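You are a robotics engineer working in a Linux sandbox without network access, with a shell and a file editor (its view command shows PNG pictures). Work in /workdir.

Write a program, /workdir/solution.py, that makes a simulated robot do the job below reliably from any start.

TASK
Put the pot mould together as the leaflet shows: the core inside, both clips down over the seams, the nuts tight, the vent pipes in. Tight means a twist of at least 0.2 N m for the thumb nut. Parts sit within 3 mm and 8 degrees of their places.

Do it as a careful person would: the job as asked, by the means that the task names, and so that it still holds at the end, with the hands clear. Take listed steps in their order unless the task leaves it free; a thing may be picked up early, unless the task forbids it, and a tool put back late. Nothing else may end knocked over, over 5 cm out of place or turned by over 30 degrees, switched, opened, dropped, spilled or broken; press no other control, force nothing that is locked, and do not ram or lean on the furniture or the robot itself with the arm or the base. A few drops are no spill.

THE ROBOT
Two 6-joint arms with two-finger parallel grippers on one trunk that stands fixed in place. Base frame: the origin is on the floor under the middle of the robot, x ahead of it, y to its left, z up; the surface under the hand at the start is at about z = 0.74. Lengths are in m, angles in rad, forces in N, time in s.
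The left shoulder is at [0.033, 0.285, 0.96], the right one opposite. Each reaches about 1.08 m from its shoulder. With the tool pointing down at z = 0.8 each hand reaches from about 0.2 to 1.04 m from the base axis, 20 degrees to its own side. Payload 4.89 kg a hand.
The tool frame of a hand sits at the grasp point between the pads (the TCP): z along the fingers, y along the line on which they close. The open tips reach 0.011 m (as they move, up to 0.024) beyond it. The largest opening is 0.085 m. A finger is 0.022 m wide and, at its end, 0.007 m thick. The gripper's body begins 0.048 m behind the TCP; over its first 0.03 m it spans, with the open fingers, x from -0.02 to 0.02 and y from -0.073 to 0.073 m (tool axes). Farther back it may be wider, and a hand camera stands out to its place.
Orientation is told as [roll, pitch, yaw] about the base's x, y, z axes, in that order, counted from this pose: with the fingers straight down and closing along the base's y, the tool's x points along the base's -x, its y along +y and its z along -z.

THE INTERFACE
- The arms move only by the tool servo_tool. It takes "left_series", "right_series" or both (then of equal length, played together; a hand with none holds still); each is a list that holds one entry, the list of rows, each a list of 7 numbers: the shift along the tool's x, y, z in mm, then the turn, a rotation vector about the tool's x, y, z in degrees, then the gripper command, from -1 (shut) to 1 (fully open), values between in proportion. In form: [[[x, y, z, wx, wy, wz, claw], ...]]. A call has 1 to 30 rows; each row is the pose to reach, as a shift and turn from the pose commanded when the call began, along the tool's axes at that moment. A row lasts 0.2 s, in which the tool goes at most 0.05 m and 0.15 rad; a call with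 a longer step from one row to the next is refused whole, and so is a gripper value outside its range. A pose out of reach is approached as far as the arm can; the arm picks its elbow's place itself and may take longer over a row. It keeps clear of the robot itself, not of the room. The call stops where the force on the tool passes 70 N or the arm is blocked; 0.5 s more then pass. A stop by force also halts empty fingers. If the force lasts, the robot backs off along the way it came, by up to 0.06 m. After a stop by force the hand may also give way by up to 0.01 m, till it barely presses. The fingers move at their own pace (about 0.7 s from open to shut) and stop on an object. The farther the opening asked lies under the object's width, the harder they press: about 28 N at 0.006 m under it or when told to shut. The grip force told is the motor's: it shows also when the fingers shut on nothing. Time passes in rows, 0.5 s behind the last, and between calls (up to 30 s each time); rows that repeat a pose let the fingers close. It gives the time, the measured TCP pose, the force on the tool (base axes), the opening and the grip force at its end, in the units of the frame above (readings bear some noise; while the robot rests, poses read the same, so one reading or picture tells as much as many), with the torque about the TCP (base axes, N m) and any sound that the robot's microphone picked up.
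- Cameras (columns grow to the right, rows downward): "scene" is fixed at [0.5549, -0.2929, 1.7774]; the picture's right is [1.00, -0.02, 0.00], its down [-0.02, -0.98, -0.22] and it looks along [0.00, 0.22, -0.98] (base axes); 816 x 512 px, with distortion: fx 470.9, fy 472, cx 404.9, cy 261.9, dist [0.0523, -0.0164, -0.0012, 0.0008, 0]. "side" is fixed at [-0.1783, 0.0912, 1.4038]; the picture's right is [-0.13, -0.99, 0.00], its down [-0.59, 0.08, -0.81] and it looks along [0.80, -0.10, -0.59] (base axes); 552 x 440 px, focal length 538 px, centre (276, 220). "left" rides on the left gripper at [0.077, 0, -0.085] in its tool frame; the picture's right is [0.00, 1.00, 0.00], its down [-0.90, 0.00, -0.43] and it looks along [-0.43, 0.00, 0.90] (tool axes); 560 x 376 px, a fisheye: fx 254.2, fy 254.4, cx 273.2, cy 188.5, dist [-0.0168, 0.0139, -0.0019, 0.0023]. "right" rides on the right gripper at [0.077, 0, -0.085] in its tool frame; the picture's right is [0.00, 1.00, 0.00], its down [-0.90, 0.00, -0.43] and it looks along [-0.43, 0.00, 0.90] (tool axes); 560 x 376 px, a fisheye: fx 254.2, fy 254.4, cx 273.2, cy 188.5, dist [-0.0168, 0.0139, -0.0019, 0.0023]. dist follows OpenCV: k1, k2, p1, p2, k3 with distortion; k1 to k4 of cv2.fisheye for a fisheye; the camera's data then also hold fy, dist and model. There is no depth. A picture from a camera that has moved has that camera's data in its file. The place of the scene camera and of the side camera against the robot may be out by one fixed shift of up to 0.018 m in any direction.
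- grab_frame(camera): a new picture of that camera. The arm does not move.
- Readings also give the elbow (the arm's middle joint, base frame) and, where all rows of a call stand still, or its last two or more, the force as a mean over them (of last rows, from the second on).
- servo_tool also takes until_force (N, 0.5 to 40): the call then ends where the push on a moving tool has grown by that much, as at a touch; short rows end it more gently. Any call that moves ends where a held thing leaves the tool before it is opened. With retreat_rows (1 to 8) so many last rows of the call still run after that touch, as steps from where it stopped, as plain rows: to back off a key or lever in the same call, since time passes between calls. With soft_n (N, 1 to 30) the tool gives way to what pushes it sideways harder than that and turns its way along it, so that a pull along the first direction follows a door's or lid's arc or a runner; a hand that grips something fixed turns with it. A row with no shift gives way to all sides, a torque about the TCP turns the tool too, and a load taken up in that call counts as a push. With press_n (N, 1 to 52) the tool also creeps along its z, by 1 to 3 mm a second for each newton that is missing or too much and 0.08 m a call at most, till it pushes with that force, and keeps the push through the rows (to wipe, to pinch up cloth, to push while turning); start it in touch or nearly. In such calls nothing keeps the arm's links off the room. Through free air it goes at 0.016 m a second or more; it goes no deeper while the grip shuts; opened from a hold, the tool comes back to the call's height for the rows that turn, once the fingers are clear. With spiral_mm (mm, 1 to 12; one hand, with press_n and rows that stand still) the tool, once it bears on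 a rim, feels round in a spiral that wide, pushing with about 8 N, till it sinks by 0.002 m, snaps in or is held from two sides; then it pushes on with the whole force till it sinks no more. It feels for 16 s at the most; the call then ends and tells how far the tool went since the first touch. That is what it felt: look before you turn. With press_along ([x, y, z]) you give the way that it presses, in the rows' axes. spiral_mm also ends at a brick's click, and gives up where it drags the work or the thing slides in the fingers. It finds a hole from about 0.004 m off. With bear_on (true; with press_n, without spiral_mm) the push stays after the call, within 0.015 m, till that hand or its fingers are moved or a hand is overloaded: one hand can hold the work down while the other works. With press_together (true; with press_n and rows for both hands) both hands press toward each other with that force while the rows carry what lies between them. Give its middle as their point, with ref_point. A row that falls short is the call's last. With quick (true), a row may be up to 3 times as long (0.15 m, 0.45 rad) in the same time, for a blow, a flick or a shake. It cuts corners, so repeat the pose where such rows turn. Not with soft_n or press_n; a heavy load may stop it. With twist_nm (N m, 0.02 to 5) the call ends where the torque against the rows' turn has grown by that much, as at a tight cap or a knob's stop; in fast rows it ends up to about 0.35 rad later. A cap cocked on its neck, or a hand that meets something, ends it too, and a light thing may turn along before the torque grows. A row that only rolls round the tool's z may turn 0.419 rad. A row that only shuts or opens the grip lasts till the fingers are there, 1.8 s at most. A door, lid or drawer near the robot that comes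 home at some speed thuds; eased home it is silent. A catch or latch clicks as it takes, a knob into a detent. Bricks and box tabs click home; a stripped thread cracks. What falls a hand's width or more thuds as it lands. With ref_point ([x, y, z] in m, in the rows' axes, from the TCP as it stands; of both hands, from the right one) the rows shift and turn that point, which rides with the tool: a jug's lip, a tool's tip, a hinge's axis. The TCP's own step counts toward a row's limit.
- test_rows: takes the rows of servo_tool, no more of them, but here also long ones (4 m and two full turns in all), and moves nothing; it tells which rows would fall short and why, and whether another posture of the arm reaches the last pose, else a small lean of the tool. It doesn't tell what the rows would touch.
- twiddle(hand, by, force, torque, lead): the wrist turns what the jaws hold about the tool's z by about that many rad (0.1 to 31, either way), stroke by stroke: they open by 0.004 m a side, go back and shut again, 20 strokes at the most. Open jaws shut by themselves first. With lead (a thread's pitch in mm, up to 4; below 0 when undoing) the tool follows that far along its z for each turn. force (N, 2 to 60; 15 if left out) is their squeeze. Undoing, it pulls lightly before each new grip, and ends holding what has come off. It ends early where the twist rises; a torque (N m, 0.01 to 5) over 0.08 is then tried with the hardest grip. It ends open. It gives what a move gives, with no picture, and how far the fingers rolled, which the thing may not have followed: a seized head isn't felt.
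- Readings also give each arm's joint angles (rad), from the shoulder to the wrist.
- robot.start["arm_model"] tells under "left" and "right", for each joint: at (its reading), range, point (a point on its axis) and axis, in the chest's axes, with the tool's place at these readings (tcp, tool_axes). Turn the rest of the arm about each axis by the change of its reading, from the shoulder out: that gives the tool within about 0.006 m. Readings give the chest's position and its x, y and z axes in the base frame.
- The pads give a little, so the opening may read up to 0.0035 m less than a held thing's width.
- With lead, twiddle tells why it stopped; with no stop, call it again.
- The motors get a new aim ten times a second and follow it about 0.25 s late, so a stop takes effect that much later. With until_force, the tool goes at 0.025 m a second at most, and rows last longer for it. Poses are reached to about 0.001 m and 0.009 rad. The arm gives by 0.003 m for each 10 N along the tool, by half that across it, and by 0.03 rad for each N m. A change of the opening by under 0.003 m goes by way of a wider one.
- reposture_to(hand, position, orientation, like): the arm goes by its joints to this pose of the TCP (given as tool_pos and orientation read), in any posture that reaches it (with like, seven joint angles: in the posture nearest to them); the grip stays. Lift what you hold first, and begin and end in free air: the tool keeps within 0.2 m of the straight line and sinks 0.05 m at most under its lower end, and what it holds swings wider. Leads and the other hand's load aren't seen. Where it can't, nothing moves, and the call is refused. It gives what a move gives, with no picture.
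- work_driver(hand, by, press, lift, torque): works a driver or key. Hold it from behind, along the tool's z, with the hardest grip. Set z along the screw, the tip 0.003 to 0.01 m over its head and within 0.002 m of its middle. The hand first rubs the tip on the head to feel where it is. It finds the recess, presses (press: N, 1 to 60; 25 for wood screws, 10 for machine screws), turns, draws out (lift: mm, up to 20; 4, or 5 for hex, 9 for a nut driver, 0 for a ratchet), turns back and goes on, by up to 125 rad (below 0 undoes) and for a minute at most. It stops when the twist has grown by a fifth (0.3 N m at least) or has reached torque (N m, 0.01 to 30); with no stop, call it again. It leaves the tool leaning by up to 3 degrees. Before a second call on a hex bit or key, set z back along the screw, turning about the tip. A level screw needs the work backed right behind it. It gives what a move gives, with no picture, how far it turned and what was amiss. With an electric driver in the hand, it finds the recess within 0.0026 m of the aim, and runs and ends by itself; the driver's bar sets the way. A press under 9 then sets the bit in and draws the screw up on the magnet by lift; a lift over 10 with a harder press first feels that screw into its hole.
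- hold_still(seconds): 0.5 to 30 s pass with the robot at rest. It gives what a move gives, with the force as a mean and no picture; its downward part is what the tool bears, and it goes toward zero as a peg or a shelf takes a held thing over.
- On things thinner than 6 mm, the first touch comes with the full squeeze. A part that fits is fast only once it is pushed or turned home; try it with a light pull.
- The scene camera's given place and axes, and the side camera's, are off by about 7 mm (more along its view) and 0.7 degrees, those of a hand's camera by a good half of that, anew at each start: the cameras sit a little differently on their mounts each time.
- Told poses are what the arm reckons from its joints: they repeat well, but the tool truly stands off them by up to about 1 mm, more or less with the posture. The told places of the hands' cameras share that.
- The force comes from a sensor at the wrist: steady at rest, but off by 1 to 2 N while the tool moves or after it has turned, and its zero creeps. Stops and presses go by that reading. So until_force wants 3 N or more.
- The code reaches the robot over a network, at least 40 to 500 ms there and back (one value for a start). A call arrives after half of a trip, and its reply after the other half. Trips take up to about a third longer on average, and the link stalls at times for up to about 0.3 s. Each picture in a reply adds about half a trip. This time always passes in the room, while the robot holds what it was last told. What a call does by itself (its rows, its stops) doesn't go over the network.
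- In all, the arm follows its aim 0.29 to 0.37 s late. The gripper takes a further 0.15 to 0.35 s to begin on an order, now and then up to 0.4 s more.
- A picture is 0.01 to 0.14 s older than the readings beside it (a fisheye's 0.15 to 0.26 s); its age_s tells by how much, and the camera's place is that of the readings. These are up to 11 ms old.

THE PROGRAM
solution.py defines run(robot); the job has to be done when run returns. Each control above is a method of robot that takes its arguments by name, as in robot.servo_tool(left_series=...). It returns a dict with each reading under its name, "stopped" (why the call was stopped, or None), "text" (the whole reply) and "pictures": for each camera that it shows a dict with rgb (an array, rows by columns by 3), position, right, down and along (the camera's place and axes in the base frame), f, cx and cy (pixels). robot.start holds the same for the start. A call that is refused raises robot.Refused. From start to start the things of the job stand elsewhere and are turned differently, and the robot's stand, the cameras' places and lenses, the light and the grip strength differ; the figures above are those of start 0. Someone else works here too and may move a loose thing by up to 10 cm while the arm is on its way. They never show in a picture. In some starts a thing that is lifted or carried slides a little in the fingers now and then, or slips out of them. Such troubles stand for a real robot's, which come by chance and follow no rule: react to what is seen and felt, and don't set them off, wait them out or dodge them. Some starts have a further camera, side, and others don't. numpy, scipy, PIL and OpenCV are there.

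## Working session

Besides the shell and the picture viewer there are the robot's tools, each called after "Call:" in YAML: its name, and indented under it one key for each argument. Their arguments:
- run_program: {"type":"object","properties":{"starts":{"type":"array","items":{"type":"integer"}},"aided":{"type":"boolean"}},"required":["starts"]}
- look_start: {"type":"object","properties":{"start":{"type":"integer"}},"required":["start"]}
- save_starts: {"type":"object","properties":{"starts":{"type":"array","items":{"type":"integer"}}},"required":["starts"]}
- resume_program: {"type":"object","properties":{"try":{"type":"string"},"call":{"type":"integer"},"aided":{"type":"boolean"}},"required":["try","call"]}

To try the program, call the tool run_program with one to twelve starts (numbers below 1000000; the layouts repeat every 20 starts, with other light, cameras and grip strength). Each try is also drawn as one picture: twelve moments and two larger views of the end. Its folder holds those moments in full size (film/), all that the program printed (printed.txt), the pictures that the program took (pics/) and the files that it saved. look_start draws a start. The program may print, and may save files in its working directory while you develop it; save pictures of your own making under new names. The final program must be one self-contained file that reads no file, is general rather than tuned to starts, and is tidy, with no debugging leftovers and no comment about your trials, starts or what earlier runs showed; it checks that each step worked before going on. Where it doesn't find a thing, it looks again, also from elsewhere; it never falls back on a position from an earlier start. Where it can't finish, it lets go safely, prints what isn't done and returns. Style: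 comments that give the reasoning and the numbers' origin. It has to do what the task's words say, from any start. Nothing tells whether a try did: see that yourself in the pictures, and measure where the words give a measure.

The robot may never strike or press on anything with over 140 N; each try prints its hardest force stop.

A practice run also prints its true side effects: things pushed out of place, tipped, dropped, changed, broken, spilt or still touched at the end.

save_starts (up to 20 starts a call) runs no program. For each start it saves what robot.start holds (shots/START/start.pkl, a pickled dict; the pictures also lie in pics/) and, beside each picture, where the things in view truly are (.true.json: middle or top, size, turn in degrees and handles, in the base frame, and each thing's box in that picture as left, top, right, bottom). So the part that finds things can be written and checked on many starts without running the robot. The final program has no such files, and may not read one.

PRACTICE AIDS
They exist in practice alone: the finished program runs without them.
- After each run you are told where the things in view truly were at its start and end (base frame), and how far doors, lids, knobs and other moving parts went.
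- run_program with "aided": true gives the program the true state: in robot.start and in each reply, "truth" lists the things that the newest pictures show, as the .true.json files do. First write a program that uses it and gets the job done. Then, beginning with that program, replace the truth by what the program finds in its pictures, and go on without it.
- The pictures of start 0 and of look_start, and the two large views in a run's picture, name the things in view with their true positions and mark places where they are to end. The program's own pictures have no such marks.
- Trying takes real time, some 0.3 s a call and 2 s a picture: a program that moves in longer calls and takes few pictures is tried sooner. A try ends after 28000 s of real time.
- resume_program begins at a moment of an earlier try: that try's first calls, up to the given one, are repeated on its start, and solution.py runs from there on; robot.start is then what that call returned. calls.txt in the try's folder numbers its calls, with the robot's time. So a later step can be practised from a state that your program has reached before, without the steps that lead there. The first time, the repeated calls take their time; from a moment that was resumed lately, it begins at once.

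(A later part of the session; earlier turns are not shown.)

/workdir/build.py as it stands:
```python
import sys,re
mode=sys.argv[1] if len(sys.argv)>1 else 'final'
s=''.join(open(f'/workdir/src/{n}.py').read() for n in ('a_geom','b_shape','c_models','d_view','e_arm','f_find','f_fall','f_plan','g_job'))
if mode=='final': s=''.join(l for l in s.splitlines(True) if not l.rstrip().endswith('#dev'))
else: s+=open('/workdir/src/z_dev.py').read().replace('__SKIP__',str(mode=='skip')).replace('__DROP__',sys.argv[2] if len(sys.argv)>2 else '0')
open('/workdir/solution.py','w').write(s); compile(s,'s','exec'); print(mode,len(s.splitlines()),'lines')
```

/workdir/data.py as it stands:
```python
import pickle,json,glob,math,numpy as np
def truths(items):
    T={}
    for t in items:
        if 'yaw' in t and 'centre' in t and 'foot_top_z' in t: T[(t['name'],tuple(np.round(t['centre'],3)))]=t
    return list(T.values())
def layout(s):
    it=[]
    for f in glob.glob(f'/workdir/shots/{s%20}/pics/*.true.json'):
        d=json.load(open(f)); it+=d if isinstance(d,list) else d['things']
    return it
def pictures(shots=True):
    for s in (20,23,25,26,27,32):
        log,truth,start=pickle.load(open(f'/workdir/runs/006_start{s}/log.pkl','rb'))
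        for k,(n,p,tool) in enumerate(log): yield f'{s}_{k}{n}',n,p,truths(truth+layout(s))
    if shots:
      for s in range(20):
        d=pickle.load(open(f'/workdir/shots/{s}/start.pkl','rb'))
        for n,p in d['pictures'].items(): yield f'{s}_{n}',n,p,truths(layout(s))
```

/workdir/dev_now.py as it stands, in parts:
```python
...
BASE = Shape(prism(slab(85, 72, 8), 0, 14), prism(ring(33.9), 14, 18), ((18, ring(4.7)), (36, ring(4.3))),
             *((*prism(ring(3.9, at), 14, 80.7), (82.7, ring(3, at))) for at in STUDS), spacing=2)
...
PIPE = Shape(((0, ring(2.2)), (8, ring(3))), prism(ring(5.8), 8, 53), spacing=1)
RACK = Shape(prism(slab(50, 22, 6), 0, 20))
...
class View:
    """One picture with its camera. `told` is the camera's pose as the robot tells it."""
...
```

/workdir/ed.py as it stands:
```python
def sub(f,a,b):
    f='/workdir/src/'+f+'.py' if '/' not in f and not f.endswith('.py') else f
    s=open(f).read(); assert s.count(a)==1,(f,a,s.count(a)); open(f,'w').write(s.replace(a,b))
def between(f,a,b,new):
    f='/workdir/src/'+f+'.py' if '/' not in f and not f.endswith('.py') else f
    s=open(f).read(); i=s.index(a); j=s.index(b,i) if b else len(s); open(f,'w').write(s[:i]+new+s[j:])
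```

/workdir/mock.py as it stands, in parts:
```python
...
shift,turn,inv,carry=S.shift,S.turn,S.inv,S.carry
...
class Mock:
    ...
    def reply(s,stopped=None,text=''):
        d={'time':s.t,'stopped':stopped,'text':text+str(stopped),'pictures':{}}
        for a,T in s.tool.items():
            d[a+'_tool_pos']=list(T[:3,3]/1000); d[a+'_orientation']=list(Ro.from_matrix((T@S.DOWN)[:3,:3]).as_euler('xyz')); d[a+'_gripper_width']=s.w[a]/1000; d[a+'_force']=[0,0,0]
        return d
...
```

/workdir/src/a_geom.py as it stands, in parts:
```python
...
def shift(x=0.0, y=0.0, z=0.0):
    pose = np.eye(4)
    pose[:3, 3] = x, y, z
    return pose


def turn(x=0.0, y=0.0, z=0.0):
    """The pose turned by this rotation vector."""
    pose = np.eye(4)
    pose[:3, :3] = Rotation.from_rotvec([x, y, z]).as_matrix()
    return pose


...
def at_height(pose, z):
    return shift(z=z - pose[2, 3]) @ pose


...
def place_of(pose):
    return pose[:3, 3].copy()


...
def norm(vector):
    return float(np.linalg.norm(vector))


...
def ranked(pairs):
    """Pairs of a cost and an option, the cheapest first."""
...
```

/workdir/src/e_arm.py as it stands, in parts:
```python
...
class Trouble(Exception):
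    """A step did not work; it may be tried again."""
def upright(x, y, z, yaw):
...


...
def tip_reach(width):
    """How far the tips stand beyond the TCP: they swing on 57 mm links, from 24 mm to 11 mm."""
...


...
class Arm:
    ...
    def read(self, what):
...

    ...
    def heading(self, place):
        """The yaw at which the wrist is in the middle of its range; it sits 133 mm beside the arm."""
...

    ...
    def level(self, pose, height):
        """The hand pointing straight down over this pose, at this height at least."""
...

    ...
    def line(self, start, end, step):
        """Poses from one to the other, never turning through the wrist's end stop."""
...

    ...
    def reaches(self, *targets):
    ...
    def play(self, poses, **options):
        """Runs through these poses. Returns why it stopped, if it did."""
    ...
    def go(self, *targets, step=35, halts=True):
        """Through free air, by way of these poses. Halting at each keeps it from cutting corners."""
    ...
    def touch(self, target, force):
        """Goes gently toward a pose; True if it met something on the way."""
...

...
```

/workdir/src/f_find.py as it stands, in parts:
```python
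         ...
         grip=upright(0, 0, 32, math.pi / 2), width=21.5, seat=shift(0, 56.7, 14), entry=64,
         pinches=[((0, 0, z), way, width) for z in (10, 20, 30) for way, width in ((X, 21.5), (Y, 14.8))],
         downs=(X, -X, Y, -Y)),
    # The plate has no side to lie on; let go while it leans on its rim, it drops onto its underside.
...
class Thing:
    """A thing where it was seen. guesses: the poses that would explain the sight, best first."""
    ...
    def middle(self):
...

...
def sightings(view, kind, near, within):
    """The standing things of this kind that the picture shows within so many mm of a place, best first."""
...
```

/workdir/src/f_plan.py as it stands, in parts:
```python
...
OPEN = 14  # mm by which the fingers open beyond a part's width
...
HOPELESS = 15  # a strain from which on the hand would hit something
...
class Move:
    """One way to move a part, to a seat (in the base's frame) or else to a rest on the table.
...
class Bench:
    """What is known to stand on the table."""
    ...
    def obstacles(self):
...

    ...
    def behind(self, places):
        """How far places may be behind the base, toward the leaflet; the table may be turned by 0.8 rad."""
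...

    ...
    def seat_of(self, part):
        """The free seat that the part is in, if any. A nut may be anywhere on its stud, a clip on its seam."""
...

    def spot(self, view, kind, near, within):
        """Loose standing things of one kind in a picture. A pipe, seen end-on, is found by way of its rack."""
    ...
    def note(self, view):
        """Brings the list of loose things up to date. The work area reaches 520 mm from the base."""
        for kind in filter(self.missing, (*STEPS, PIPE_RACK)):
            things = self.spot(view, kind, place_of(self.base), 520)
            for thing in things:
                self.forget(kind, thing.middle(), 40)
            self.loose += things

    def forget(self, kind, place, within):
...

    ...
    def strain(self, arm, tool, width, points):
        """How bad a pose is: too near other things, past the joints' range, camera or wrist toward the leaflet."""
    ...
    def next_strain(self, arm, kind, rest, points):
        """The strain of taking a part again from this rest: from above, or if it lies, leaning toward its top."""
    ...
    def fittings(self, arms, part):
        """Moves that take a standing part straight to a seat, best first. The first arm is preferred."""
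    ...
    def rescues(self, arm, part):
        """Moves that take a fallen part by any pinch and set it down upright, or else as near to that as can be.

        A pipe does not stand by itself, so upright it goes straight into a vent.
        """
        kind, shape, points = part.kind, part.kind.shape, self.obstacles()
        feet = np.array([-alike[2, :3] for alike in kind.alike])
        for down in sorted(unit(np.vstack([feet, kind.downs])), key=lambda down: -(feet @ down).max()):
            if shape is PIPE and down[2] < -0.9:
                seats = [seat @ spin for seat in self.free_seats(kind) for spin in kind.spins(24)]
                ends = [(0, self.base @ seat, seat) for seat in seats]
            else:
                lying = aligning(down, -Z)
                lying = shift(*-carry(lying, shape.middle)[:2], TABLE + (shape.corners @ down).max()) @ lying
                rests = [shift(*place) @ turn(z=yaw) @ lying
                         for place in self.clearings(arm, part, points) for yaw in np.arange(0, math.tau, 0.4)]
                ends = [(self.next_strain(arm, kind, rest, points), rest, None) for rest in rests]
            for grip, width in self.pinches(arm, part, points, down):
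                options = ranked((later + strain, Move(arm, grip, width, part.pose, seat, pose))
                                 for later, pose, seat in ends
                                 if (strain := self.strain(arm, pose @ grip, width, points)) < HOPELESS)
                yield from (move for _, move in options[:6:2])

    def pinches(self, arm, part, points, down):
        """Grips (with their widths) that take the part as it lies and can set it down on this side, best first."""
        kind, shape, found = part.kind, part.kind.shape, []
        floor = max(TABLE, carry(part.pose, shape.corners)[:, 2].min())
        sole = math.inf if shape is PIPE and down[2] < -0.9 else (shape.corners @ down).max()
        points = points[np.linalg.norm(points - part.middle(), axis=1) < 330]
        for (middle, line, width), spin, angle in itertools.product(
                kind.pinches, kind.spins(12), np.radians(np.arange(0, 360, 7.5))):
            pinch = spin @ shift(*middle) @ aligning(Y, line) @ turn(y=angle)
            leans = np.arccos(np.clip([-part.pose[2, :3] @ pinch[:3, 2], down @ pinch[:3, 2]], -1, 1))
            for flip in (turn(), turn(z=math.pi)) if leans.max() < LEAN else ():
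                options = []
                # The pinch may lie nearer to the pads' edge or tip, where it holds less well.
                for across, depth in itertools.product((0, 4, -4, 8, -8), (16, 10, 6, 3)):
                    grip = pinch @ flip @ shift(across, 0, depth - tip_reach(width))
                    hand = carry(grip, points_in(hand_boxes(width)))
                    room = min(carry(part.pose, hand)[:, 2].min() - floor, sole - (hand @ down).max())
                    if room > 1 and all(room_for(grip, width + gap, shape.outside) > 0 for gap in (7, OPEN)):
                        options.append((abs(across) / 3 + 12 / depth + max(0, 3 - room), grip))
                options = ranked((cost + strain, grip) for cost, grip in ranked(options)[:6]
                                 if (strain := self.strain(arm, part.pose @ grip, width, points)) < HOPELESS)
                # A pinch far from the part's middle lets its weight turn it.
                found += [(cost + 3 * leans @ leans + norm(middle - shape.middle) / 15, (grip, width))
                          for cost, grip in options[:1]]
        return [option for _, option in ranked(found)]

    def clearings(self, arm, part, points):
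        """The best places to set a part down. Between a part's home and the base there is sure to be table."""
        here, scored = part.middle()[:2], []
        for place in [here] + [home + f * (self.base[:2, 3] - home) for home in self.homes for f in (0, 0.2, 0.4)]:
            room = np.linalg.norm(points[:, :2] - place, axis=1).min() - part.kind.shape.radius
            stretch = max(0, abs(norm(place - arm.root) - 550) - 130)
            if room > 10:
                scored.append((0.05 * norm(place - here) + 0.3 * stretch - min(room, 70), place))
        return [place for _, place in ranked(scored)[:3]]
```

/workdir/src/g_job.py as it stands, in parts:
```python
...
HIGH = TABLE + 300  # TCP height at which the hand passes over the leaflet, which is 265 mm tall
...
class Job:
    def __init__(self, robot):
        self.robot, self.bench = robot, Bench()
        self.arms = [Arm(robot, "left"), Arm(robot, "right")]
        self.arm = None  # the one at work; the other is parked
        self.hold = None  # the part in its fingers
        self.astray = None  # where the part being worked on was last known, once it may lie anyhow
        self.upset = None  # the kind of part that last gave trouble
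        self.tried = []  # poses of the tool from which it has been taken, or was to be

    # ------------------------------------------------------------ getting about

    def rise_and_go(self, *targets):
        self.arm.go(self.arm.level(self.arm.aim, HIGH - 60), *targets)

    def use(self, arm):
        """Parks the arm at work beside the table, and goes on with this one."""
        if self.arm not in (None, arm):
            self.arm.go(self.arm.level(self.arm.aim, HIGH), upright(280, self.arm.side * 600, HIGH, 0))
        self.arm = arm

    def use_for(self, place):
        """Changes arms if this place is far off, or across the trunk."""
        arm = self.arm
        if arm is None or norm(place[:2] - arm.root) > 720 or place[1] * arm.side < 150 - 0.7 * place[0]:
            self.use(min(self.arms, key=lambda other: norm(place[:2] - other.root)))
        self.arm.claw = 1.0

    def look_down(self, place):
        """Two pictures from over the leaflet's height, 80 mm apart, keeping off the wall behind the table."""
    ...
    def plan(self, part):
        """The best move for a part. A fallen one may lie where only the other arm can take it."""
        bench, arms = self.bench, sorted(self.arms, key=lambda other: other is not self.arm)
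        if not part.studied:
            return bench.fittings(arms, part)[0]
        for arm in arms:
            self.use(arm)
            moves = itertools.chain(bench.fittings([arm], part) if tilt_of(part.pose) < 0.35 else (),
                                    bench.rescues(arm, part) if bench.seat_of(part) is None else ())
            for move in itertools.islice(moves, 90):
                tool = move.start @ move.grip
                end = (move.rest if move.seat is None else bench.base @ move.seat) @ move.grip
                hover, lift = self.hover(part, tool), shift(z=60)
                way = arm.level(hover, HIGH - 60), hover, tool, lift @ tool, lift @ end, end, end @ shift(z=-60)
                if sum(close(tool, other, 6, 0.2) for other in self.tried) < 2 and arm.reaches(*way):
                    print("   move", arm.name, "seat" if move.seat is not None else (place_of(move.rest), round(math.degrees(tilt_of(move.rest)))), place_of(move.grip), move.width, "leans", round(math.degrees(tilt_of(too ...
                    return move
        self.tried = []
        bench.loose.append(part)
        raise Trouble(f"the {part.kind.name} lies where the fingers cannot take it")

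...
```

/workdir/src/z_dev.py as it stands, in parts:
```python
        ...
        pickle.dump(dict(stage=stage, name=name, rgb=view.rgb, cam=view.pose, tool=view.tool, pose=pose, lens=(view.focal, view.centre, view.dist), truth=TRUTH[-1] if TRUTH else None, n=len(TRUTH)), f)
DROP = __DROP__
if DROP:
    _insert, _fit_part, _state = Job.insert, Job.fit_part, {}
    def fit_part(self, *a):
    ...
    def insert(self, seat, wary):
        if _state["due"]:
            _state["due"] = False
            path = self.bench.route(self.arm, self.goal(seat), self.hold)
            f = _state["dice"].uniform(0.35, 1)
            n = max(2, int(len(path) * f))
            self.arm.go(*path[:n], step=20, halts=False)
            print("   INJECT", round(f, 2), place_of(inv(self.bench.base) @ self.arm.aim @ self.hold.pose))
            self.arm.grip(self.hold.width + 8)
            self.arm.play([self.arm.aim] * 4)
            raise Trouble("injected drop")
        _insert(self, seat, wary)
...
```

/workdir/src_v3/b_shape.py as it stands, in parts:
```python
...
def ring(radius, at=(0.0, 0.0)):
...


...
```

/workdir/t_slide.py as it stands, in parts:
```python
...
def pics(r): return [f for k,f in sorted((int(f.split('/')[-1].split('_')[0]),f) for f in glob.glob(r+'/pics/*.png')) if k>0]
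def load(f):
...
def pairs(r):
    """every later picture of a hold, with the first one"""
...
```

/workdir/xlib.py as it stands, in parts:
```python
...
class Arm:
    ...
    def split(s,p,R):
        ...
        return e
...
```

```bash
cd /workdir && cat > t_resc3.py <<'E'
from t_slide import *
base,seat,pose=pickle.load(open('resc109.pkl','rb')); st=pickle.load(open('shots/9/start.pkl','rb'))
core,half,clip,plate,nut,pipe=S.STEPS
class R:
    start=st
    class Refused(Exception): pass
    def test_rows(s,**k):
        r=np.array(list(k.values())[0][0]); r=np.vstack([np.zeros(7),r]); d=np.diff(r,axis=0)
        print('rows',len(r)-1,round(np.linalg.norm(d[:,:3],axis=1).sum()),round(np.linalg.norm(d[:,3:6],axis=1).sum()),round(np.abs(r[:,3:6]).max()),end=' | '); return {'text':''}
j=S.Job(R()); b=j.bench; b.base=base; b.fitted=[(core,core.seat),(half,seat)]
b.homes=[np.array(h,float) for h in ((342,-190),(494,168),(335,231))]
T=lambda k,x,y,a,z=740:S.Thing(k,[S.shift(x,y,z)@S.turn(z=math.radians(a))])
b.loose=[T(clip,355,140,-126),T(clip,534,63,37),T(plate,548,-165,-84),T(pipe,453,-142,0,752),T(pipe,434,-195,0,752),T(S.PIPE_RACK,443,-168,-109),T(nut,417,-347,0),T(nut,474,-322,0)]
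part=S.Thing(half,[pose]); part.studied=True
j.arm=j.arms[0]; j.arm.aim=S.upright(344,34,936,j.arm.heading(np.array([344,34.]))-2.2)@S.shift(40)
j.arms[1].aim=S.upright(280,-600,1040,0)
j.use=lambda arm:print('\nuse',arm.name)
try: j.plan(part)
except S.Trouble as t: print(t)
E
OMP_NUM_THREADS=1 python3 t_resc3.py | cut -c1-900
```

```text
use left
rows 16 677 289 175 | rows 16 693 258 135 | rows 16 717 243 93 | rows 15 707 300 179 | rows 15 723 269 137 | rows 15 745 253 94 | rows 15 664 280 169 | rows 15 691 239 111 | rows 15 702 234 91 | rows 15 669 280 169 | rows 15 696 239 111 | rows 15 708 234 91 | rows 16 689 289 175 | rows 16 705 258 135 | rows 16 727 243 93 | rows 15 718 300 179 | rows 15 733 269 137 | rows 15 724 283 159 | rows 15 663 350 198 | rows 15 700 226 89 | rows 15 688 533 234 | rows 15 702 619 253 | rows 15 706 543 234 | rows 16 667 589 240 | rows 16 674 617 250 | rows 16 660 526 237 | rows 16 662 589 240 | rows 16 678 536 237 | rows 16 689 547 237 | rows 15 688 592 243 | rows 15 691 535 234 | rows 15 682 533 234 | rows 15 648 585 239 | rows 15 661 528 239 | rows 15 671 540 239 | rows 14 648 211 68 | rows 14 666 233 104 | rows 15 659 207 57 | rows 15 667 214 70 | rows 15 684 236 106 | rows 14 646 211 68 | rows 14 
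use right
rows 15 1144 272 145 | rows 15 1154 351 98 | rows 14 1150 263 141 | rows 16 1137 381 100 | rows 16 1151 272 129 | rows 16 1160 341 100 | rows 15 1132 391 103 | rows 15 1143 370 103 | rows 15 1154 351 103 | rows 14 1154 263 141 | rows 14 1146 263 141 | rows 14 1165 323 96 | rows 15 1148 272 145 | rows 15 1141 272 145 | rows 15 1148 351 98 | rows 16 1132 381 100 | rows 16 1147 272 129 | rows 16 1154 341 100 | rows 15 1127 391 103 | rows 15 1137 370 103 | rows 15 1149 351 103 | rows 15 1138 237 84 | rows 15 1147 337 105 | rows 15 1245 232 84 | rows 15 1257 268 75 | rows 16 1270 235 85 | rows 16 1277 243 100 | rows 16 1263 240 73 | rows 16 1259 235 85 | rows 16 1275 270 73 | rows 16 1279 259 121 | rows 14 1299 243 70 | rows 14 1307 256 70 | rows 14 1317 273 70 | rows 14 1294 238 87 | rows 14 1301 247 102 | rows 14 1288 243 70 | rows 15 1239 232 84 | rows 15 1254 268 75 | rows 15 1218 250 78 
```

```bash
cd /workdir && cat > t_resc4.py <<'E'
from t_slide import *
base,seat,pose=pickle.load(open('resc109.pkl','rb')); st=pickle.load(open('shots/9/start.pkl','rb'))
core,half,clip,plate,nut,pipe=S.STEPS
r='runs/024_start109'; P=pics(r); pr=pairs(r)
mounts={p.first.split('_')[-1]:p.mount for p in pr}
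b=S.Bench(); b.base=base
def show(): print([(t.kind.name,*t.middle()[:2].round().astype(int),round(t.score,2)) for t in b.loose])
b.note(S.View(load(P[0]))); show()
hi=[f for f in P[11:32] if load(f)['position'][2]>1.11]; print(hi)
for f,k,at in zip(hi[1::2],(core,half,half),((342,-190,759),(494,168,765),(335,231,765))):
    b.note(S.View(load(f),mounts[f.split('_')[-1]])); b.forget(k,np.array(at),15); show()
    if k is core: b.fitted=[(core,core.seat)]
b.fitted=[(core,core.seat),(half,seat)]
b.homes=[np.array(h,float) for h in ((342,-190),(494,168),(335,231))]
part=S.Thing(half,[pose]); part.studied=True
arm=S.Arm(NS(start=st),'left'); print(b.clearings(arm,part,b.obstacles()), half.shape.radius)
E
OMP_NUM_THREADS=1 python3 t_resc4.py | cut -c1-1200
```

```text
[('core', 334, -199, 0.93), ('half', 334, 216, 0.71), ('half', 489, 155, 0.67), ('clip', 524, 51, 0.87), ('clip', 349, 129, 0.79), ('plate', 539, -176, 0.88), ('nut', 407, -354, 0.94), ('nut', 464, -330, 0.93), ('pipe', 444, -151, 0.91), ('pipe', 425, -204, 0.91), ('pipe', 831, 273, 0.47), ('pipe', 775, 268, 0.47), ('rack', 434, -178, 0.91), ('rack', 803, 275, 0.47)]
['runs/024_start109/pics/036_right.png', 'runs/024_start109/pics/039_right.png', 'runs/024_start109/pics/064_left.png', 'runs/024_start109/pics/066_left.png', 'runs/024_start109/pics/090_left.png', 'runs/024_start109/pics/093_left.png']
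[('clip', 524, 51, 0.87), ('pipe', 831, 273, 0.47), ('pipe', 775, 268, 0.47), ('rack', 803, 275, 0.47), ('half', 499, 169, 0.8), ('half', 339, 236, 0.79), ('clip', 356, 144, 0.87), ('plate', 548, -164, 0.86), ('nut', 415, -345, 0.93), ('nut', 469, -319, 0.72), ('pipe', 451, -141, 0.93), ('pipe', 433, -194, 0.93), ('rack', 443, -167, 0.93), ('rack', 271, 270, 0.53)]
[('pipe', 831, 273, 0.47), ('pipe', 775, 268, 0.47), ('rack', 803, 275, 0.47), ('rack', 271, 270, 0.53), ('half', 337, 234, 0.62), ('clip', 532, 65, 0.87), ('clip', 354, 142, 0.71), ('plate', 547, -164, 0.84), ('nut', 417, -343, 0.92), ('nut', 474, -318, 0.9), ('pipe', 452, -140, 0.92), ('pipe', 434, -193, 0.92), ('rack', 443, -167, 0.92), ('rack', 305, 295, 0.56), ('rack', 398, 208, 0.52)]
[('pipe', 831, 273, 0.47), ('pipe', 775, 268, 0.47), ('rack', 271, 270, 0.53), ('clip', 532, 65, 0.87), ('rack', 305, 295, 0.56), ('rack', 398, 208, 0.52), ('clip', 354, 141, 0.87), ('plate', 547, -164, 0.85), ('nut', 472, -314, 0.89), ('nut', 415, -340, 0.88), ('pipe', 451, -138, 0.91), ('pipe', 433, -191, 0.91), ('rack', 442, -165, 0.91), ('rack', 791, 269, 0.51)]
[] 73.49829930005184
```

```bash
cd /workdir && cat > e4.py <<'E'
from ed import sub, between
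between('f_plan','''    def clearings(self''','','''    def clearings(self, arm, part, points):
        """The three best places to set a part down. Between things that stand on the table there is table."""
        here, scored, best = part.middle()[:2], [], []
        marks = [self.base[:2, 3], *self.homes, *(thing.middle()[:2] for thing in self.loose if thing.score > 0.8)]
        between = [a + f * (b - a) for a, b in itertools.permutations(marks, 2) for f in (0.2, 0.35, 0.5)]
        for place in [here, *self.homes, *(place for place in between if self.behind(place) < 100)]:
            room = np.linalg.norm(points[:, :2] - place, axis=1).min() - part.kind.shape.radius
            stretch = max(0, abs(norm(place - arm.root) - 550) - 130)
            if room > 10:
                scored.append((0.05 * norm(place - here) + 0.3 * stretch - min(room, 70), place))
        for _, place in ranked(scored):
            if all(norm(place - other) > 50 for other in best):
                best.append(place)
        return best[:3]
''')
sub('f_plan','''            things = self.spot(view, kind, place_of(self.base), 520)
''','''            things = self.spot(view, kind, place_of(self.base), 520)
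            # A shadow on the table can pass for the pale rack, but scores under 0.6.
            things = [thing for thing in things if thing.score > 0.6 or kind.shape not in (RACK, PIPE)]
''')
between('f_plan','''            for grip, width in self.pinches(arm, part, points, down):''','''    def pinches(self''','''            pinches = self.pinches(arm, part, points, down)
            # Neighbours in the list differ little, so past the best few only some are worth a test.
            for grip, width in pinches[:6] + pinches[6::len(pinches) // 12 + 1]:
                options = ranked((later + strain, Move(arm, grip, width, part.pose, seat, pose))
                                 for later, pose, seat in ends
                                 if (strain := self.strain(arm, pose @ grip, width, points)) < HOPELESS)
                yield from (move for _, move in options[:6:2])

''')
sub('g_job','for move in itertools.islice(moves, 90):','for move in moves:')
E
python3 e4.py; python3 build.py skip; OMP_NUM_THREADS=1 python3 t_resc4.py | tail -2 | cut -c1-900;  OMP_NUM_THREADS=1 python3 t_resc2.py | cut -c1-200; grep -h "rack\|peak" /dev/null; python3 - <<'E'
from t_slide import *
# rack scores on the saved starts
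import data
lo=[]
for n in range(20):
    st=pickle.load(open(f'shots/{n}/start.pkl','rb'))
    tr=[t for t in data.truths(data.layout(n)) if t['name']=='pipe rack']
    if not tr: continue
    c=np.array(tr[0]['centre'])*1000
    v=S.View(st['pictures']['scene']); th=S.sightings(v,S.PIPE_RACK,c,520)
    print(n,[(round(t.score,2),int(S.norm(t.middle()[:2]-c[:2]))) for t in th],end='; ')
E
```

```text
skip 1845 lines
[('clip', 532, 65, 0.87), ('clip', 354, 141, 0.87), ('plate', 547, -164, 0.85), ('nut', 472, -314, 0.89), ('nut', 415, -340, 0.88), ('pipe', 451, -138, 0.91), ('pipe', 433, -191, 0.91), ('rack', 442, -165, 0.91)]
[array([494., 168.])] 73.49829930005184
left [ 0.  0. -1.] 7 0.9 [(array([68.,  0., 35.]), 20), (array([66.,  0., 36.]), 20)]
left [0. 0. 1.] 26 0.8 [(array([63.,  0.,  4.]), 20), (array([64.,  0.,  4.]), 20)]
left [-1. -0. -0.] 95 3.2 [(array([66., -6., 25.]), 50), (array([71., -6., 25.]), 50)]
left [0.6 0.8 0. ] 3 0.4 [(array([ 60., -14.,  25.]), 50), (array([ 58., -15.,  25.]), 50)]
left [ 0.6 -0.8  0. ] 0 0.1 []
90 7.325178861618042
[327.  25. 843.] [ 0.4  0.7 -0.6] [ 376. -202.  740.] 0 [ 0.7 -0.2 -0.7]
[327.  25. 843.] [ 0.4  0.7 -0.6] [ 369. -214.  740.] 0 [ 0.5 -0.5 -0.7]
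[327.  25. 843.] [ 0.4  0.7 -0.6] [ 374. -174.  740.] 0 [ 0.6  0.3 -0.7]
[327.  24. 842.] [ 0.4  0.8 -0.5] [ 376. -202.  740.] 0 [ 0.6 -0.2 -0.8]
[327.  24. 842.] [ 0.4  0.8 -0.5] [ 369. -214.  740.] 0 [ 0.5 -0.4 -0.8]
[327.  24. 842.] [ 0.4  0.8 -0.5] [ 357. -223.  740.] 0 [ 0.2 -0.6 -0.8]
right [ 0.  0. -1.] 11 0.8 [(array([69.,  0., 33.]), 20), (array([70.,  0., 32.]), 20)]
right [0. 0. 1.] 14 0.6 [(array([64.,  0.,  5.]), 20), (array([64.,  0.,  4.]), 20)]
right [-1. -0. -0.] 79 2.8 [(array([63., -1., 25.]), 50), (array([66., -6., 25.]), 50)]
right [0.6 0.8 0. ] 4 0.3 [(array([ 60., -14.,  25.]), 50), (array([ 64., -13.,  25.]), 50)]
right [ 0.6 -0.8  0. ] 0 0.1 []
90 6.4041078090667725
[326.  26. 844.] [ 0.5  0.6 -0.7] [ 317. -216.  740.] 0 [-0.6 -0.6 -0.6]
[326.  26. 844.] [ 0.5  0.6 -0.7] [ 357. -223.  740.] 0 [ 0.3 -0.7 -0.6]
[326.  26. 844.] [ 0.5  0.6 -0.7] [528. 156. 740.] 0 [ 0.8 -0.3 -0.6]
[326.  28. 845.] [ 0.5  0.5 -0.7] [ 317. -216.  740.] 0 [-0.6 -0.6 -0.5]
[326.  28. 845.] [ 0.5  0.5 -0.7] [528. 156. 740.] 0 [ 0.8 -0.3 -0.5]
[326.  28. 845.] [ 0.5  0.5 -0.7] [369. 219. 740.] 0 [ 0.8 -0.3 -0.5]
0 [(0.87, 4)]; 1 [(0.88, 6)]; 2 [(0.9, 11)]; 3 [(0.89, 14), (0.45, 27)]; 4 [(0.93, 29)]; 6 [(0.9, 6)]; 8 [(0.93, 23), (0.49, 10)]; 9 [(0.94, 6)]; 10 [(0.94, 17)]; 11 [(0.96, 18)]; 12 [(0.93, 36)]; 13 [(0.95, 14)]; 14 [(0.88, 13), (0.63, 405)]; 15 [(0.91, 20)]; 18 [(0.95, 14)]; 19 [(0.88, 28)]; 
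```

```bash
cd /workdir && cat > e5.py <<'E'
from ed import sub, between
sub('f_plan','''                ends = [(self.next_strain(arm, kind, rest, points), rest, None) for rest in rests]
''','''                ends = [(self.next_strain(arm, kind, rest, points), rest, None) for rest in rests
                        if cdist(carry(rest, shape.outside[::9]), points[::3]).min() > 15]
''')
sub('f_plan','''            if room > 10:
                scored.append((0.05 * norm(place - here) + 0.3 * stretch - min(room, 70), place))
''','''            scored.append((0.05 * norm(place - here) + 0.3 * stretch - min(room, 70) + 50 * (room < 10), place))
''')
E
python3 e5.py; python3 build.py skip; OMP_NUM_THREADS=1 python3 t_resc4.py | tail -1 | cut -c1-900; python3 - <<'E'
from t_slide import *
print([(k.name,len(k.shape.outside),round(k.shape.grain,1)) for k in S.STEPS],len(S.BASE.outside))
E
sed -n 60,200p mock.py | grep -n "test_rows\|twiddle\|__main__" ; tail -25 mock.py; cat mock2.py
```

```text
skip 1845 lines
[array([494., 168.]), array([ 348.8, -150.7]), array([335., 231.])] 73.49829930005184
[('core', 4004, 2.1), ('half', 1946, 4.6), ('clip', 2076, 1.5), ('plate', 2355, 4.7), ('nut', 1713, 1.5), ('pipe', 1317, 1.7)] 3439
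52:    def test_rows(s,**k): return {'text':'every row is in reach'}
53:    def twiddle(s,hand,**k):
93:if __name__=='__main__':
            for w in sorted(shape.walls,key=lambda w:(not S.is_solid(w[0]),abs(w[:,0,2].mean()-e[2])*-1)):
                lo,up=w; n=S.unit(np.cross(np.roll(lo,-1,0)-lo,up-lo)); solid=S.is_solid(lo)
                for k in np.argsort(-np.linalg.norm(lo-e,axis=1)):
                    if solid and n[k]@(e-lo[k])>0: j=(k+1)%len(lo); add(carry(pose,np.array([lo[k],lo[j],up[j],up[k]])),col,R@n[k],(pri,-far))
                if shape is S.BASE and up[0,2]>60 and not pri: continue
                for rim,c in ((lo,-1),(up,1)):
                    if (e[2]-rim[0,2])*c>0: add(carry(pose,rim),col if solid else np.array(col)*.3,R[:,2]*c*(1 if rim[0,2]!=18 else .2),(pri,-far))
            if shape is S.CORE and e[2]<0: add(carry(pose,np.c_[S.ring(7),np.zeros(len(S.ring(7)))]),np.array(col)*.4,R[:,2],(pri,-far))
        for b in s.bodies:
            hold=any(h and h[0] is b for h in s.held.values())
            body(b.shape,b.pose,COL[b.name],9 if hold else {'base':0,'rack':0,'core':1,'half':2,'clip':2,'plate':4}.get(b.name,5) if carry(b.pose,b.shape.middle)[2]>770 or b.name in('base','rack') else 2)
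        if camera in s.tool:
            for lo,hi in S.finger_boxes(s.w[camera]):
                c=v.pixels(carry(s.tool[camera],np.array([[(lo,hi)[i][0],(lo,hi)[j][1],(lo,hi)[k][2]] for i in (0,1) for j in (0,1) for k in (0,1)])))
                faces.append(((10,0),cv2.convexHull(np.int32(c*K*16))[:,0],(45,38,35)))
        for _,px,col in sorted(faces,key=lambda f:f[0]): cv2.fillPoly(im,[px],col,shift=4)
        im=cv2.resize(im,tuple(v.size),interpolation=cv2.INTER_AREA); p['rgb']=np.uint8(np.clip(im+s.rng.normal(size=im.shape)*1.5,0,255))
        cv2.imwrite(f'/tmp/mock/{s.n:03d}.png',p['rgb'][:,:,::-1]); s.n+=1; s.events(s,'look')
        return {'pictures':{camera:p}}
    def report(s):
        Bp=s.base().pose
        print('MOCK t',round(s.t),'crashes',s.hits,[(b.name,tuple(int(round(x)) for x in (inv(Bp)@b.pose)[:3,3]),round(float(b.pose[2,2]),2)) for b in s.bodies if b.name not in('base','rack')])
os.makedirs('/tmp/mock',exist_ok=True); os.chdir('/tmp/mock')
if __name__=='__main__':
    m=Mock(int(sys.argv[1])); (S._run if hasattr(S,'_run') else S.run)(m); m.report()
import sys; sys.path.insert(0,'/workdir')
from mock import *
seed=int(sys.argv[1]); rng=np.random.default_rng(seed); dropped=set()
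def ev(m,what):
    if what!='row': return
    h=m.held[m.a]
    if not h or id(h[0]) in dropped: return
    b=h[0]; Bp=m.base().pose
    if np.linalg.norm((carry(b.pose,b.shape.middle)-Bp[:3,3])[:2])>90: return
    k=KIND[b.name]; downs=[d for d in k.downs if b.name!='plate' or d[2]>0]+([(0,0,1)] if b.name!='pipe' else [])
    d=S.unit(np.array(downs[rng.integers(len(downs))],float))
    for _ in range(300):
        L=S.aligning(d,-S.Z); L=shift(*-carry(L,b.shape.middle)[:2],(b.shape.corners@d).max())@L
        xy=rng.uniform(-130,130,2); z=14.3 if (abs(xy)<(80,67)).all() else 0
        P=Bp@shift(*xy,z)@turn(z=rng.uniform(0,7))@L
        if carry(P,b.shape.middle)[0]<Bp[0,3]+60 and not m.depth(b,P) and not m.depth(b,shift(z=3)@P): break
    b.pose=P; m.held[m.a]=None; dropped.add(id(b)); print('   MOCK DROP',b.name,d.round(1),xy.round(),z,carry(P,b.shape.middle))
m=Mock(seed,ev); S._run(m); m.report()
```

```bash
cd /workdir; sed -n 110,122p mock.py; export OMP_NUM_THREADS=1; time (timeout 500 python3 mock.py 6 > m1.txt 2>&1 & timeout 500 python3 mock2.py 9 > m2.txt 2>&1; wait); grep -v "^   " m1.txt | tail -22 | cut -c1-400; grep -v "^   [^M]" m2.txt | tail -40 | cut -c1-300
```

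```text
        return s.reply()
    def test_rows(s,**k): return {'text':'every row is in reach'}
    def twiddle(s,hand,**k):
        s.fingers(hand,-1); s.t+=170
        if s.held[hand]:
            b=s.held[hand][0]
            if not getattr(b,'on',0): b.on=1; dz=812-b.pose[2,3]; b.pose=shift(z=dz)@b.pose; s.tool[hand]=shift(z=dz)@s.tool[hand]
            s.held[hand]=None; s.w[hand]=34
            return s.reply('the twist at the wrist rose to the torque asked for')
        return s.reply()
    def grab_frame(s,camera):
        p=dict(s.st['pictures'][camera]); s.t+=.6
        if camera in s.tool:
cal right [1.4 2.9 0.3] [ 1.7  0.1 -4. ] 0.73
cal left [ 2.2  4.2 -5.7] [0.8 5.3 3.5] 0.76
== core t 56
== half t 95
== half t 140
== clip t 184
== clip t 226
== plate t 269
== nut t 315
== nut t 342
== pipe t 372
== pipe t 408
MOCK t 471 crashes [] [('core', (0, 0, 18), 1.0), ('half', (1, 0, 15), 1.0), ('clip', (0, 56, 14), 1.0), ('half', (1, 0, 15), 1.0), ('clip', (1, -56, 14), 1.0), ('plate', (1, -1, 65), 1.0), ('pipe', (1, -30, 64), 1.0), ('pipe', (1, 30, 64), 1.0), ('nut', (61, 0, 79), 1.0), ('nut', (-59, 0, 79), 1.0)]
   MOCK DROP core [-1.  0.  0.] [ 56. 108.] 0 [ 318.9 -101.   766.3]
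Trying again: the part slipped out of the fingers.
== core t 84
== core t 150
== half t 222
   MOCK DROP half [0. 0. 1.] [ 109. -123.] 0 [270.4 131.  765. ]
Trying again: the part slipped out of the fingers.
== half t 253
== half t 333
   MOCK DROP half [ 0.6 -0.8  0. ] [126.  74.] 0 [250.1 -65.8 769.5]
Trying again: the part slipped out of the fingers.
== half t 381
== half t 454
== clip t 530
   MOCK DROP clip [0. 1. 0.] [ 53. -52.] 14.3 [324.5  59.1 761.7]
Trying again: the part slipped out of the fingers.
== clip t 553
Trying again: the clip lies where the fingers cannot take it.
== clip t 602
Trying again: the clip lies where the fingers cannot take it.
== clip t 647
Trying again: the clip lies where the fingers cannot take it.
== clip t 693
Trying again: the clip lies where the fingers cannot take it.
== clip t 738
Trying again: the clip lies where the fingers cannot take it.
== clip t 785
Trying again: the clip lies where the fingers cannot take it.
== clip t 829
Trying again: the clip lies where the fingers cannot take it.
== clip t 876
Trying again: the clip lies where the fingers cannot take it.
== clip t 920
Trying again: the clip lies where the fingers cannot take it.
== clip t 967
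Trying again: the clip lies where the fingers cannot take it.
== clip t 1012
Trying again: the clip lies where the fingers cannot take it.
Stopped: a clip could not be fitted. Not done: clip, plate, nut, pipe.
MOCK t 1059 crashes [] [('core', (0, 0, 18), 1.0), ('half', (1, 0, 64), -1.0), ('clip', (24, -134, 0), 1.0), ('half', (0, 0, 14), 1.0), ('clip', (36, -61, 22), 0.0), ('plate', (-174, 168, 0), 1.0), ('pipe', (-78, 147, 12), 1.0), ('pipe', (-60, 200, 12), 1.0), ('nut', (-46, 352, 0), 1.0), ('nut', (-1
real	7m45.353s
user	8m52.964s
sys	0m52.702s
```

```bash
cd /workdir && cat > e6.py <<'E'
from ed import sub, between
between('f_plan','''    def clearings(self''','','''    def table_map(self):
        """A function for how far a place is inside the area between things that stand, which is sure to be table."""
        marks = [thing.middle()[:2] for thing in self.loose if thing.score > 0.8]
        hull = cv2.convexHull(np.float32([*carry(self.base, BASE.corners)[:, :2], *self.homes, *marks]))
        return lambda place: cv2.pointPolygonTest(hull, (float(place[0]), float(place[1])), True)

    def clearings(self, arm, part, points):
        """The three best places to set a part down."""
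        here, inland, scored, best = part.middle()[:2], self.table_map(), [], []
        grid = self.base[:2, 3] + list(itertools.product(range(-400, 400, 20), repeat=2))
        for place in [here, *self.homes, *(place for place in grid if inland(place) > 0 and self.behind(place) < 100)]:
            room = np.linalg.norm(points[::3, :2] - place, axis=1).min() - part.kind.shape.radius
            stretch = max(0, abs(norm(place - arm.root) - 550) - 130)
            scored.append((0.05 * norm(place - here) + 0.3 * stretch - min(room, 70) + 50 * (room < 10), place))
        for _, place in ranked(scored):
            if len(best) < 3 and all(norm(place - other) > 50 for other in best):
                best.append(place)
        return best

    def drags(self, arm, part):
        """Pairs of poses, best first: the shut finger tips on top of a part, and 45 mm on toward the open."""
        body, points, inland = carry(part.pose, part.kind.shape.outside), self.obstacles(), self.table_map()
        top = body[body[:, 2] > body[:, 2].max() - 2]
        spot = top[np.linalg.norm(top - top.mean(0), axis=1).argmin()]
        walls, options = points[points[:, 2] > body[:, 2].min() + 3][::3], []
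        for way in ring(45)[::2]:
            if inland(spot[:2] + way) < min(inland(spot) + 20, 0):
                continue
            room = sum(cdist(body[::9] + (*way * f, 0), walls).min(initial=30) for f in (0.15, 0.3, 0.6, 1))
            for yaw in np.arange(0, math.tau, 0.4):
                tool = upright(*spot[:2], spot[2] + tip_reach(0), yaw)
                strain = max(self.strain(arm, shift(*way * f) @ tool, -OPEN, points) for f in (0, 0.5, 1))
                if strain < HOPELESS:
                    options.append((strain - room + self.behind(spot[:2] + way) / 10, (tool, shift(*way) @ tool)))
        return [poses for _, poses in ranked(options)]
''')
sub('f_find','''         pinches=[((0, 0, z), way, width) for z in (10, 20, 30) for way, width in ((X, 21.5), (Y, 14.8))],
''','''         pinches=[*(((0, 0, z), way, width) for z in (10, 20, 30) for way, width in ((X, 21.5), (Y, 14.8))),
                  ((0, 0, 20), Z, 40)],
''')
sub('g_job','''        self.tried = []
        bench.loose.append(part)
        raise Trouble(f"the {part.kind.name} lies where the fingers cannot take it")
''','''        self.tried = []
        if bench.seat_of(part) is None:
            self.drag(part)
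        raise Trouble(f"the {part.kind.name} lay where the fingers could not take it")

    def drag(self, part):
        """Draws a part out of a tight spot with the shut finger tips, pressing on it just enough for them to hold."""
        self.use_for(part.middle())
        arm = self.arm
        for tool, end in self.bench.drags(arm, part)[:60:3]:
            hover = self.hover(part, tool)
            if arm.reaches(arm.level(hover, HIGH - 60), hover, tool, end):
                arm.grip(0)
                self.rise_and_go(arm.level(hover, HIGH - 60), hover)
                print("   drag", place_of(tool), place_of(end) - place_of(tool))  #dev
                if arm.touch(shift(z=-6) @ tool, 3) and arm.aim[2, 3] < tool[2, 3] + 5:
                    arm.play(arm.line(arm.aim, at_height(end, arm.aim[2, 3]), 3), press_n=4)
                    print("   dragged", place_of(arm.aim) - place_of(tool), arm.reply["stopped"], arm.read("force"))  #dev
                arm.go(at_height(arm.aim, hover[2, 3]))
                return
''')
sub('g_job','''        if not part.studied:
            return bench.fittings(arms, part)[0]
        for arm in arms:
''','''        if not part.studied:
            return bench.fittings(arms, part)[0]
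        if FORCE_DRAG.pop(part.kind.name, 0): arms = []  #dev
        for arm in arms:
''')
sub('z_dev','''DROP = __DROP__
''','''DROP = __DROP__
FORCE_DRAG = {}
''')
sub('z_dev','''            raise Trouble("injected drop")''','''            if __DRAG__: FORCE_DRAG[self.hold.part.kind.name] = 1
            raise Trouble("injected drop")''')
E
python3 e6.py; cat build.py; grep -n "def ring" -A4 src/b_shape.py; grep -n "def arc" -A6 src/b_shape.py
```

```text
import sys,re
mode=sys.argv[1] if len(sys.argv)>1 else 'final'
s=''.join(open(f'/workdir/src/{n}.py').read() for n in ('a_geom','b_shape','c_models','d_view','e_arm','f_find','f_fall','f_plan','g_job'))
if mode=='final': s=''.join(l for l in s.splitlines(True) if not l.rstrip().endswith('#dev'))
else: s+=open('/workdir/src/z_dev.py').read().replace('__SKIP__',str(mode=='skip')).replace('__DROP__',sys.argv[2] if len(sys.argv)>2 else '0')
open('/workdir/solution.py','w').write(s); compile(s,'s','exec'); print(mode,len(s.splitlines()),'lines')
9:def ring(radius, at=(0.0, 0.0)):
10-    return arc(radius, at=at)[:-1]
11-
12-
13-def bore(radius, at=(0.0, 0.0)):
4:def arc(radius, start=0.0, end=math.tau, at=(0.0, 0.0)):
5-    angles = np.linspace(start, end, max(4, int(abs(end - start) * 7)))
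6-    return np.c_[np.cos(angles), np.sin(angles)] * radius + at
7-
8-
9-def ring(radius, at=(0.0, 0.0)):
10-    return arc(radius, at=at)[:-1]
```

```bash
cd /workdir && ls && cat build.py && wc -l src/*.py && cat src/z_dev.py
```

```text
__pycache__
base0.pkl
base1.pkl
build.py
cal2.pkl
data.py
dev.py
dev_now.py
dimfit.py
e1.py
e2.py
e3.py
e4.py
e5.py
e6.py
ed.py
final_v1.py
hi.pkl
hi1.txt
lg.py
lint.py
m1.py
m1.txt
m10.txt
m2.py
m2.txt
m4.txt
mock.py
mock2.py
mont.py
nutout.pkl
nutrows.pkl
p1.txt
p2.txt
pics
pv.py
resc109.pkl
rp.py
runs
s0.txt
s1.txt
shots
show_starts.py
sm.py
solution.py
src
src_v1
src_v2
src_v3
start0
t3.py
t_base.py
t_base2.py
t_clip.py
t_find.py
t_hi.py
t_jam.py
t_nut.py
t_nut2.py
t_pipe.py
t_plan.py
t_plan2.py
t_resc.py
t_resc2.py
t_resc3.py
t_resc4.py
t_slide.py
t_slide2.py
tl.py
tr.py
v
x1.pkl
xlib.py
import sys,re
mode=sys.argv[1] if len(sys.argv)>1 else 'final'
s=''.join(open(f'/workdir/src/{n}.py').read() for n in ('a_geom','b_shape','c_models','d_view','e_arm','f_find','f_fall','f_plan','g_job'))
if mode=='final': s=''.join(l for l in s.splitlines(True) if not l.rstrip().endswith('#dev'))
else: s+=open('/workdir/src/z_dev.py').read().replace('__SKIP__',str(mode=='skip')).replace('__DROP__',sys.argv[2] if len(sys.argv)>2 else '0')
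open('/workdir/solution.py','w').write(s); compile(s,'s','exec'); print(mode,len(s.splitlines()),'lines')
   108 src/a_geom.py
   138 src/b_shape.py
    33 src/c_models.py
     7 src/c_models0.py
   151 src/d_view.py
   205 src/e_arm.py
   128 src/f_fall.py
   251 src/f_find.py
   260 src/f_plan.py
   565 src/g_job.py
    14 src/x_clip.py
    89 src/x_exp.py
    17 src/x_survey.py
    30 src/x_wig.py
    49 src/z_dev.py
  2045 total


import pickle
np.set_printoptions(precision=1, suppress=True, linewidth=200, legacy="1.25")
SKIP_NUTS = __SKIP__
TRUTH = []
def LOG(stage, name, view, pose):
    with open("log.pkl", "ab") as f:
        pickle.dump(dict(stage=stage, name=name, rgb=view.rgb, cam=view.pose, tool=view.tool, pose=pose, lens=(view.focal, view.centre, view.dist), truth=TRUTH[-1] if TRUTH else None, n=len(TRUTH)), f)
DROP = __DROP__
FORCE_DRAG = {}
if DROP:
    _insert, _fit_part, _state = Job.insert, Job.fit_part, {}
    def fit_part(self, *a):
        _state.setdefault("dice", np.random.default_rng(int(abs(self.bench.base[:2, 3].sum()) * 1000)))
        _state["due"] = _state["dice"].random() < DROP
        _fit_part(self, *a)
    def insert(self, seat, wary):
        if _state["due"]:
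            _state["due"] = False
            path = self.bench.route(self.arm, self.goal(seat), self.hold)
            f = _state["dice"].uniform(0.35, 1)
            n = max(2, int(len(path) * f))
            self.arm.go(*path[:n], step=20, halts=False)
            print("   INJECT", round(f, 2), place_of(inv(self.bench.base) @ self.arm.aim @ self.hold.pose))
            self.arm.grip(self.hold.width + 8)
            self.arm.play([self.arm.aim] * 4)
            if __DRAG__: FORCE_DRAG[self.hold.part.kind.name] = 1
            raise Trouble("injected drop")
        _insert(self, seat, wary)
    Job.insert, Job.fit_part = insert, fit_part
_run = run
def run(robot):
    class Spy:
        start, Refused = robot.start, robot.Refused
        def __getattr__(self, name):
            def call(**k):
                d = getattr(robot, name)(**k)
                if name == "grab_frame": TRUTH.append(d.get("truth"))
                elif name == "test_rows" and "every row" not in d["text"]: print("   rows", d["text"][17:110])
                elif name == "servo_tool" and "short by" in d["text"]: print("   short", [l[:160] for l in d["text"].split("\n") if "short by" in l])
                return d
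            return call
    import sys, traceback
    out = sys.stdout; sys.stdout = open("dev.txt", "w", buffering=1)
    try: _run(Spy())
    except Exception: traceback.print_exc(file=sys.stdout)
    sys.stdout = out
    print("".join(l for l in open("dev.txt") if not l.startswith(("  ", "==", "cal")) and "injected" not in l)[-500:])
```

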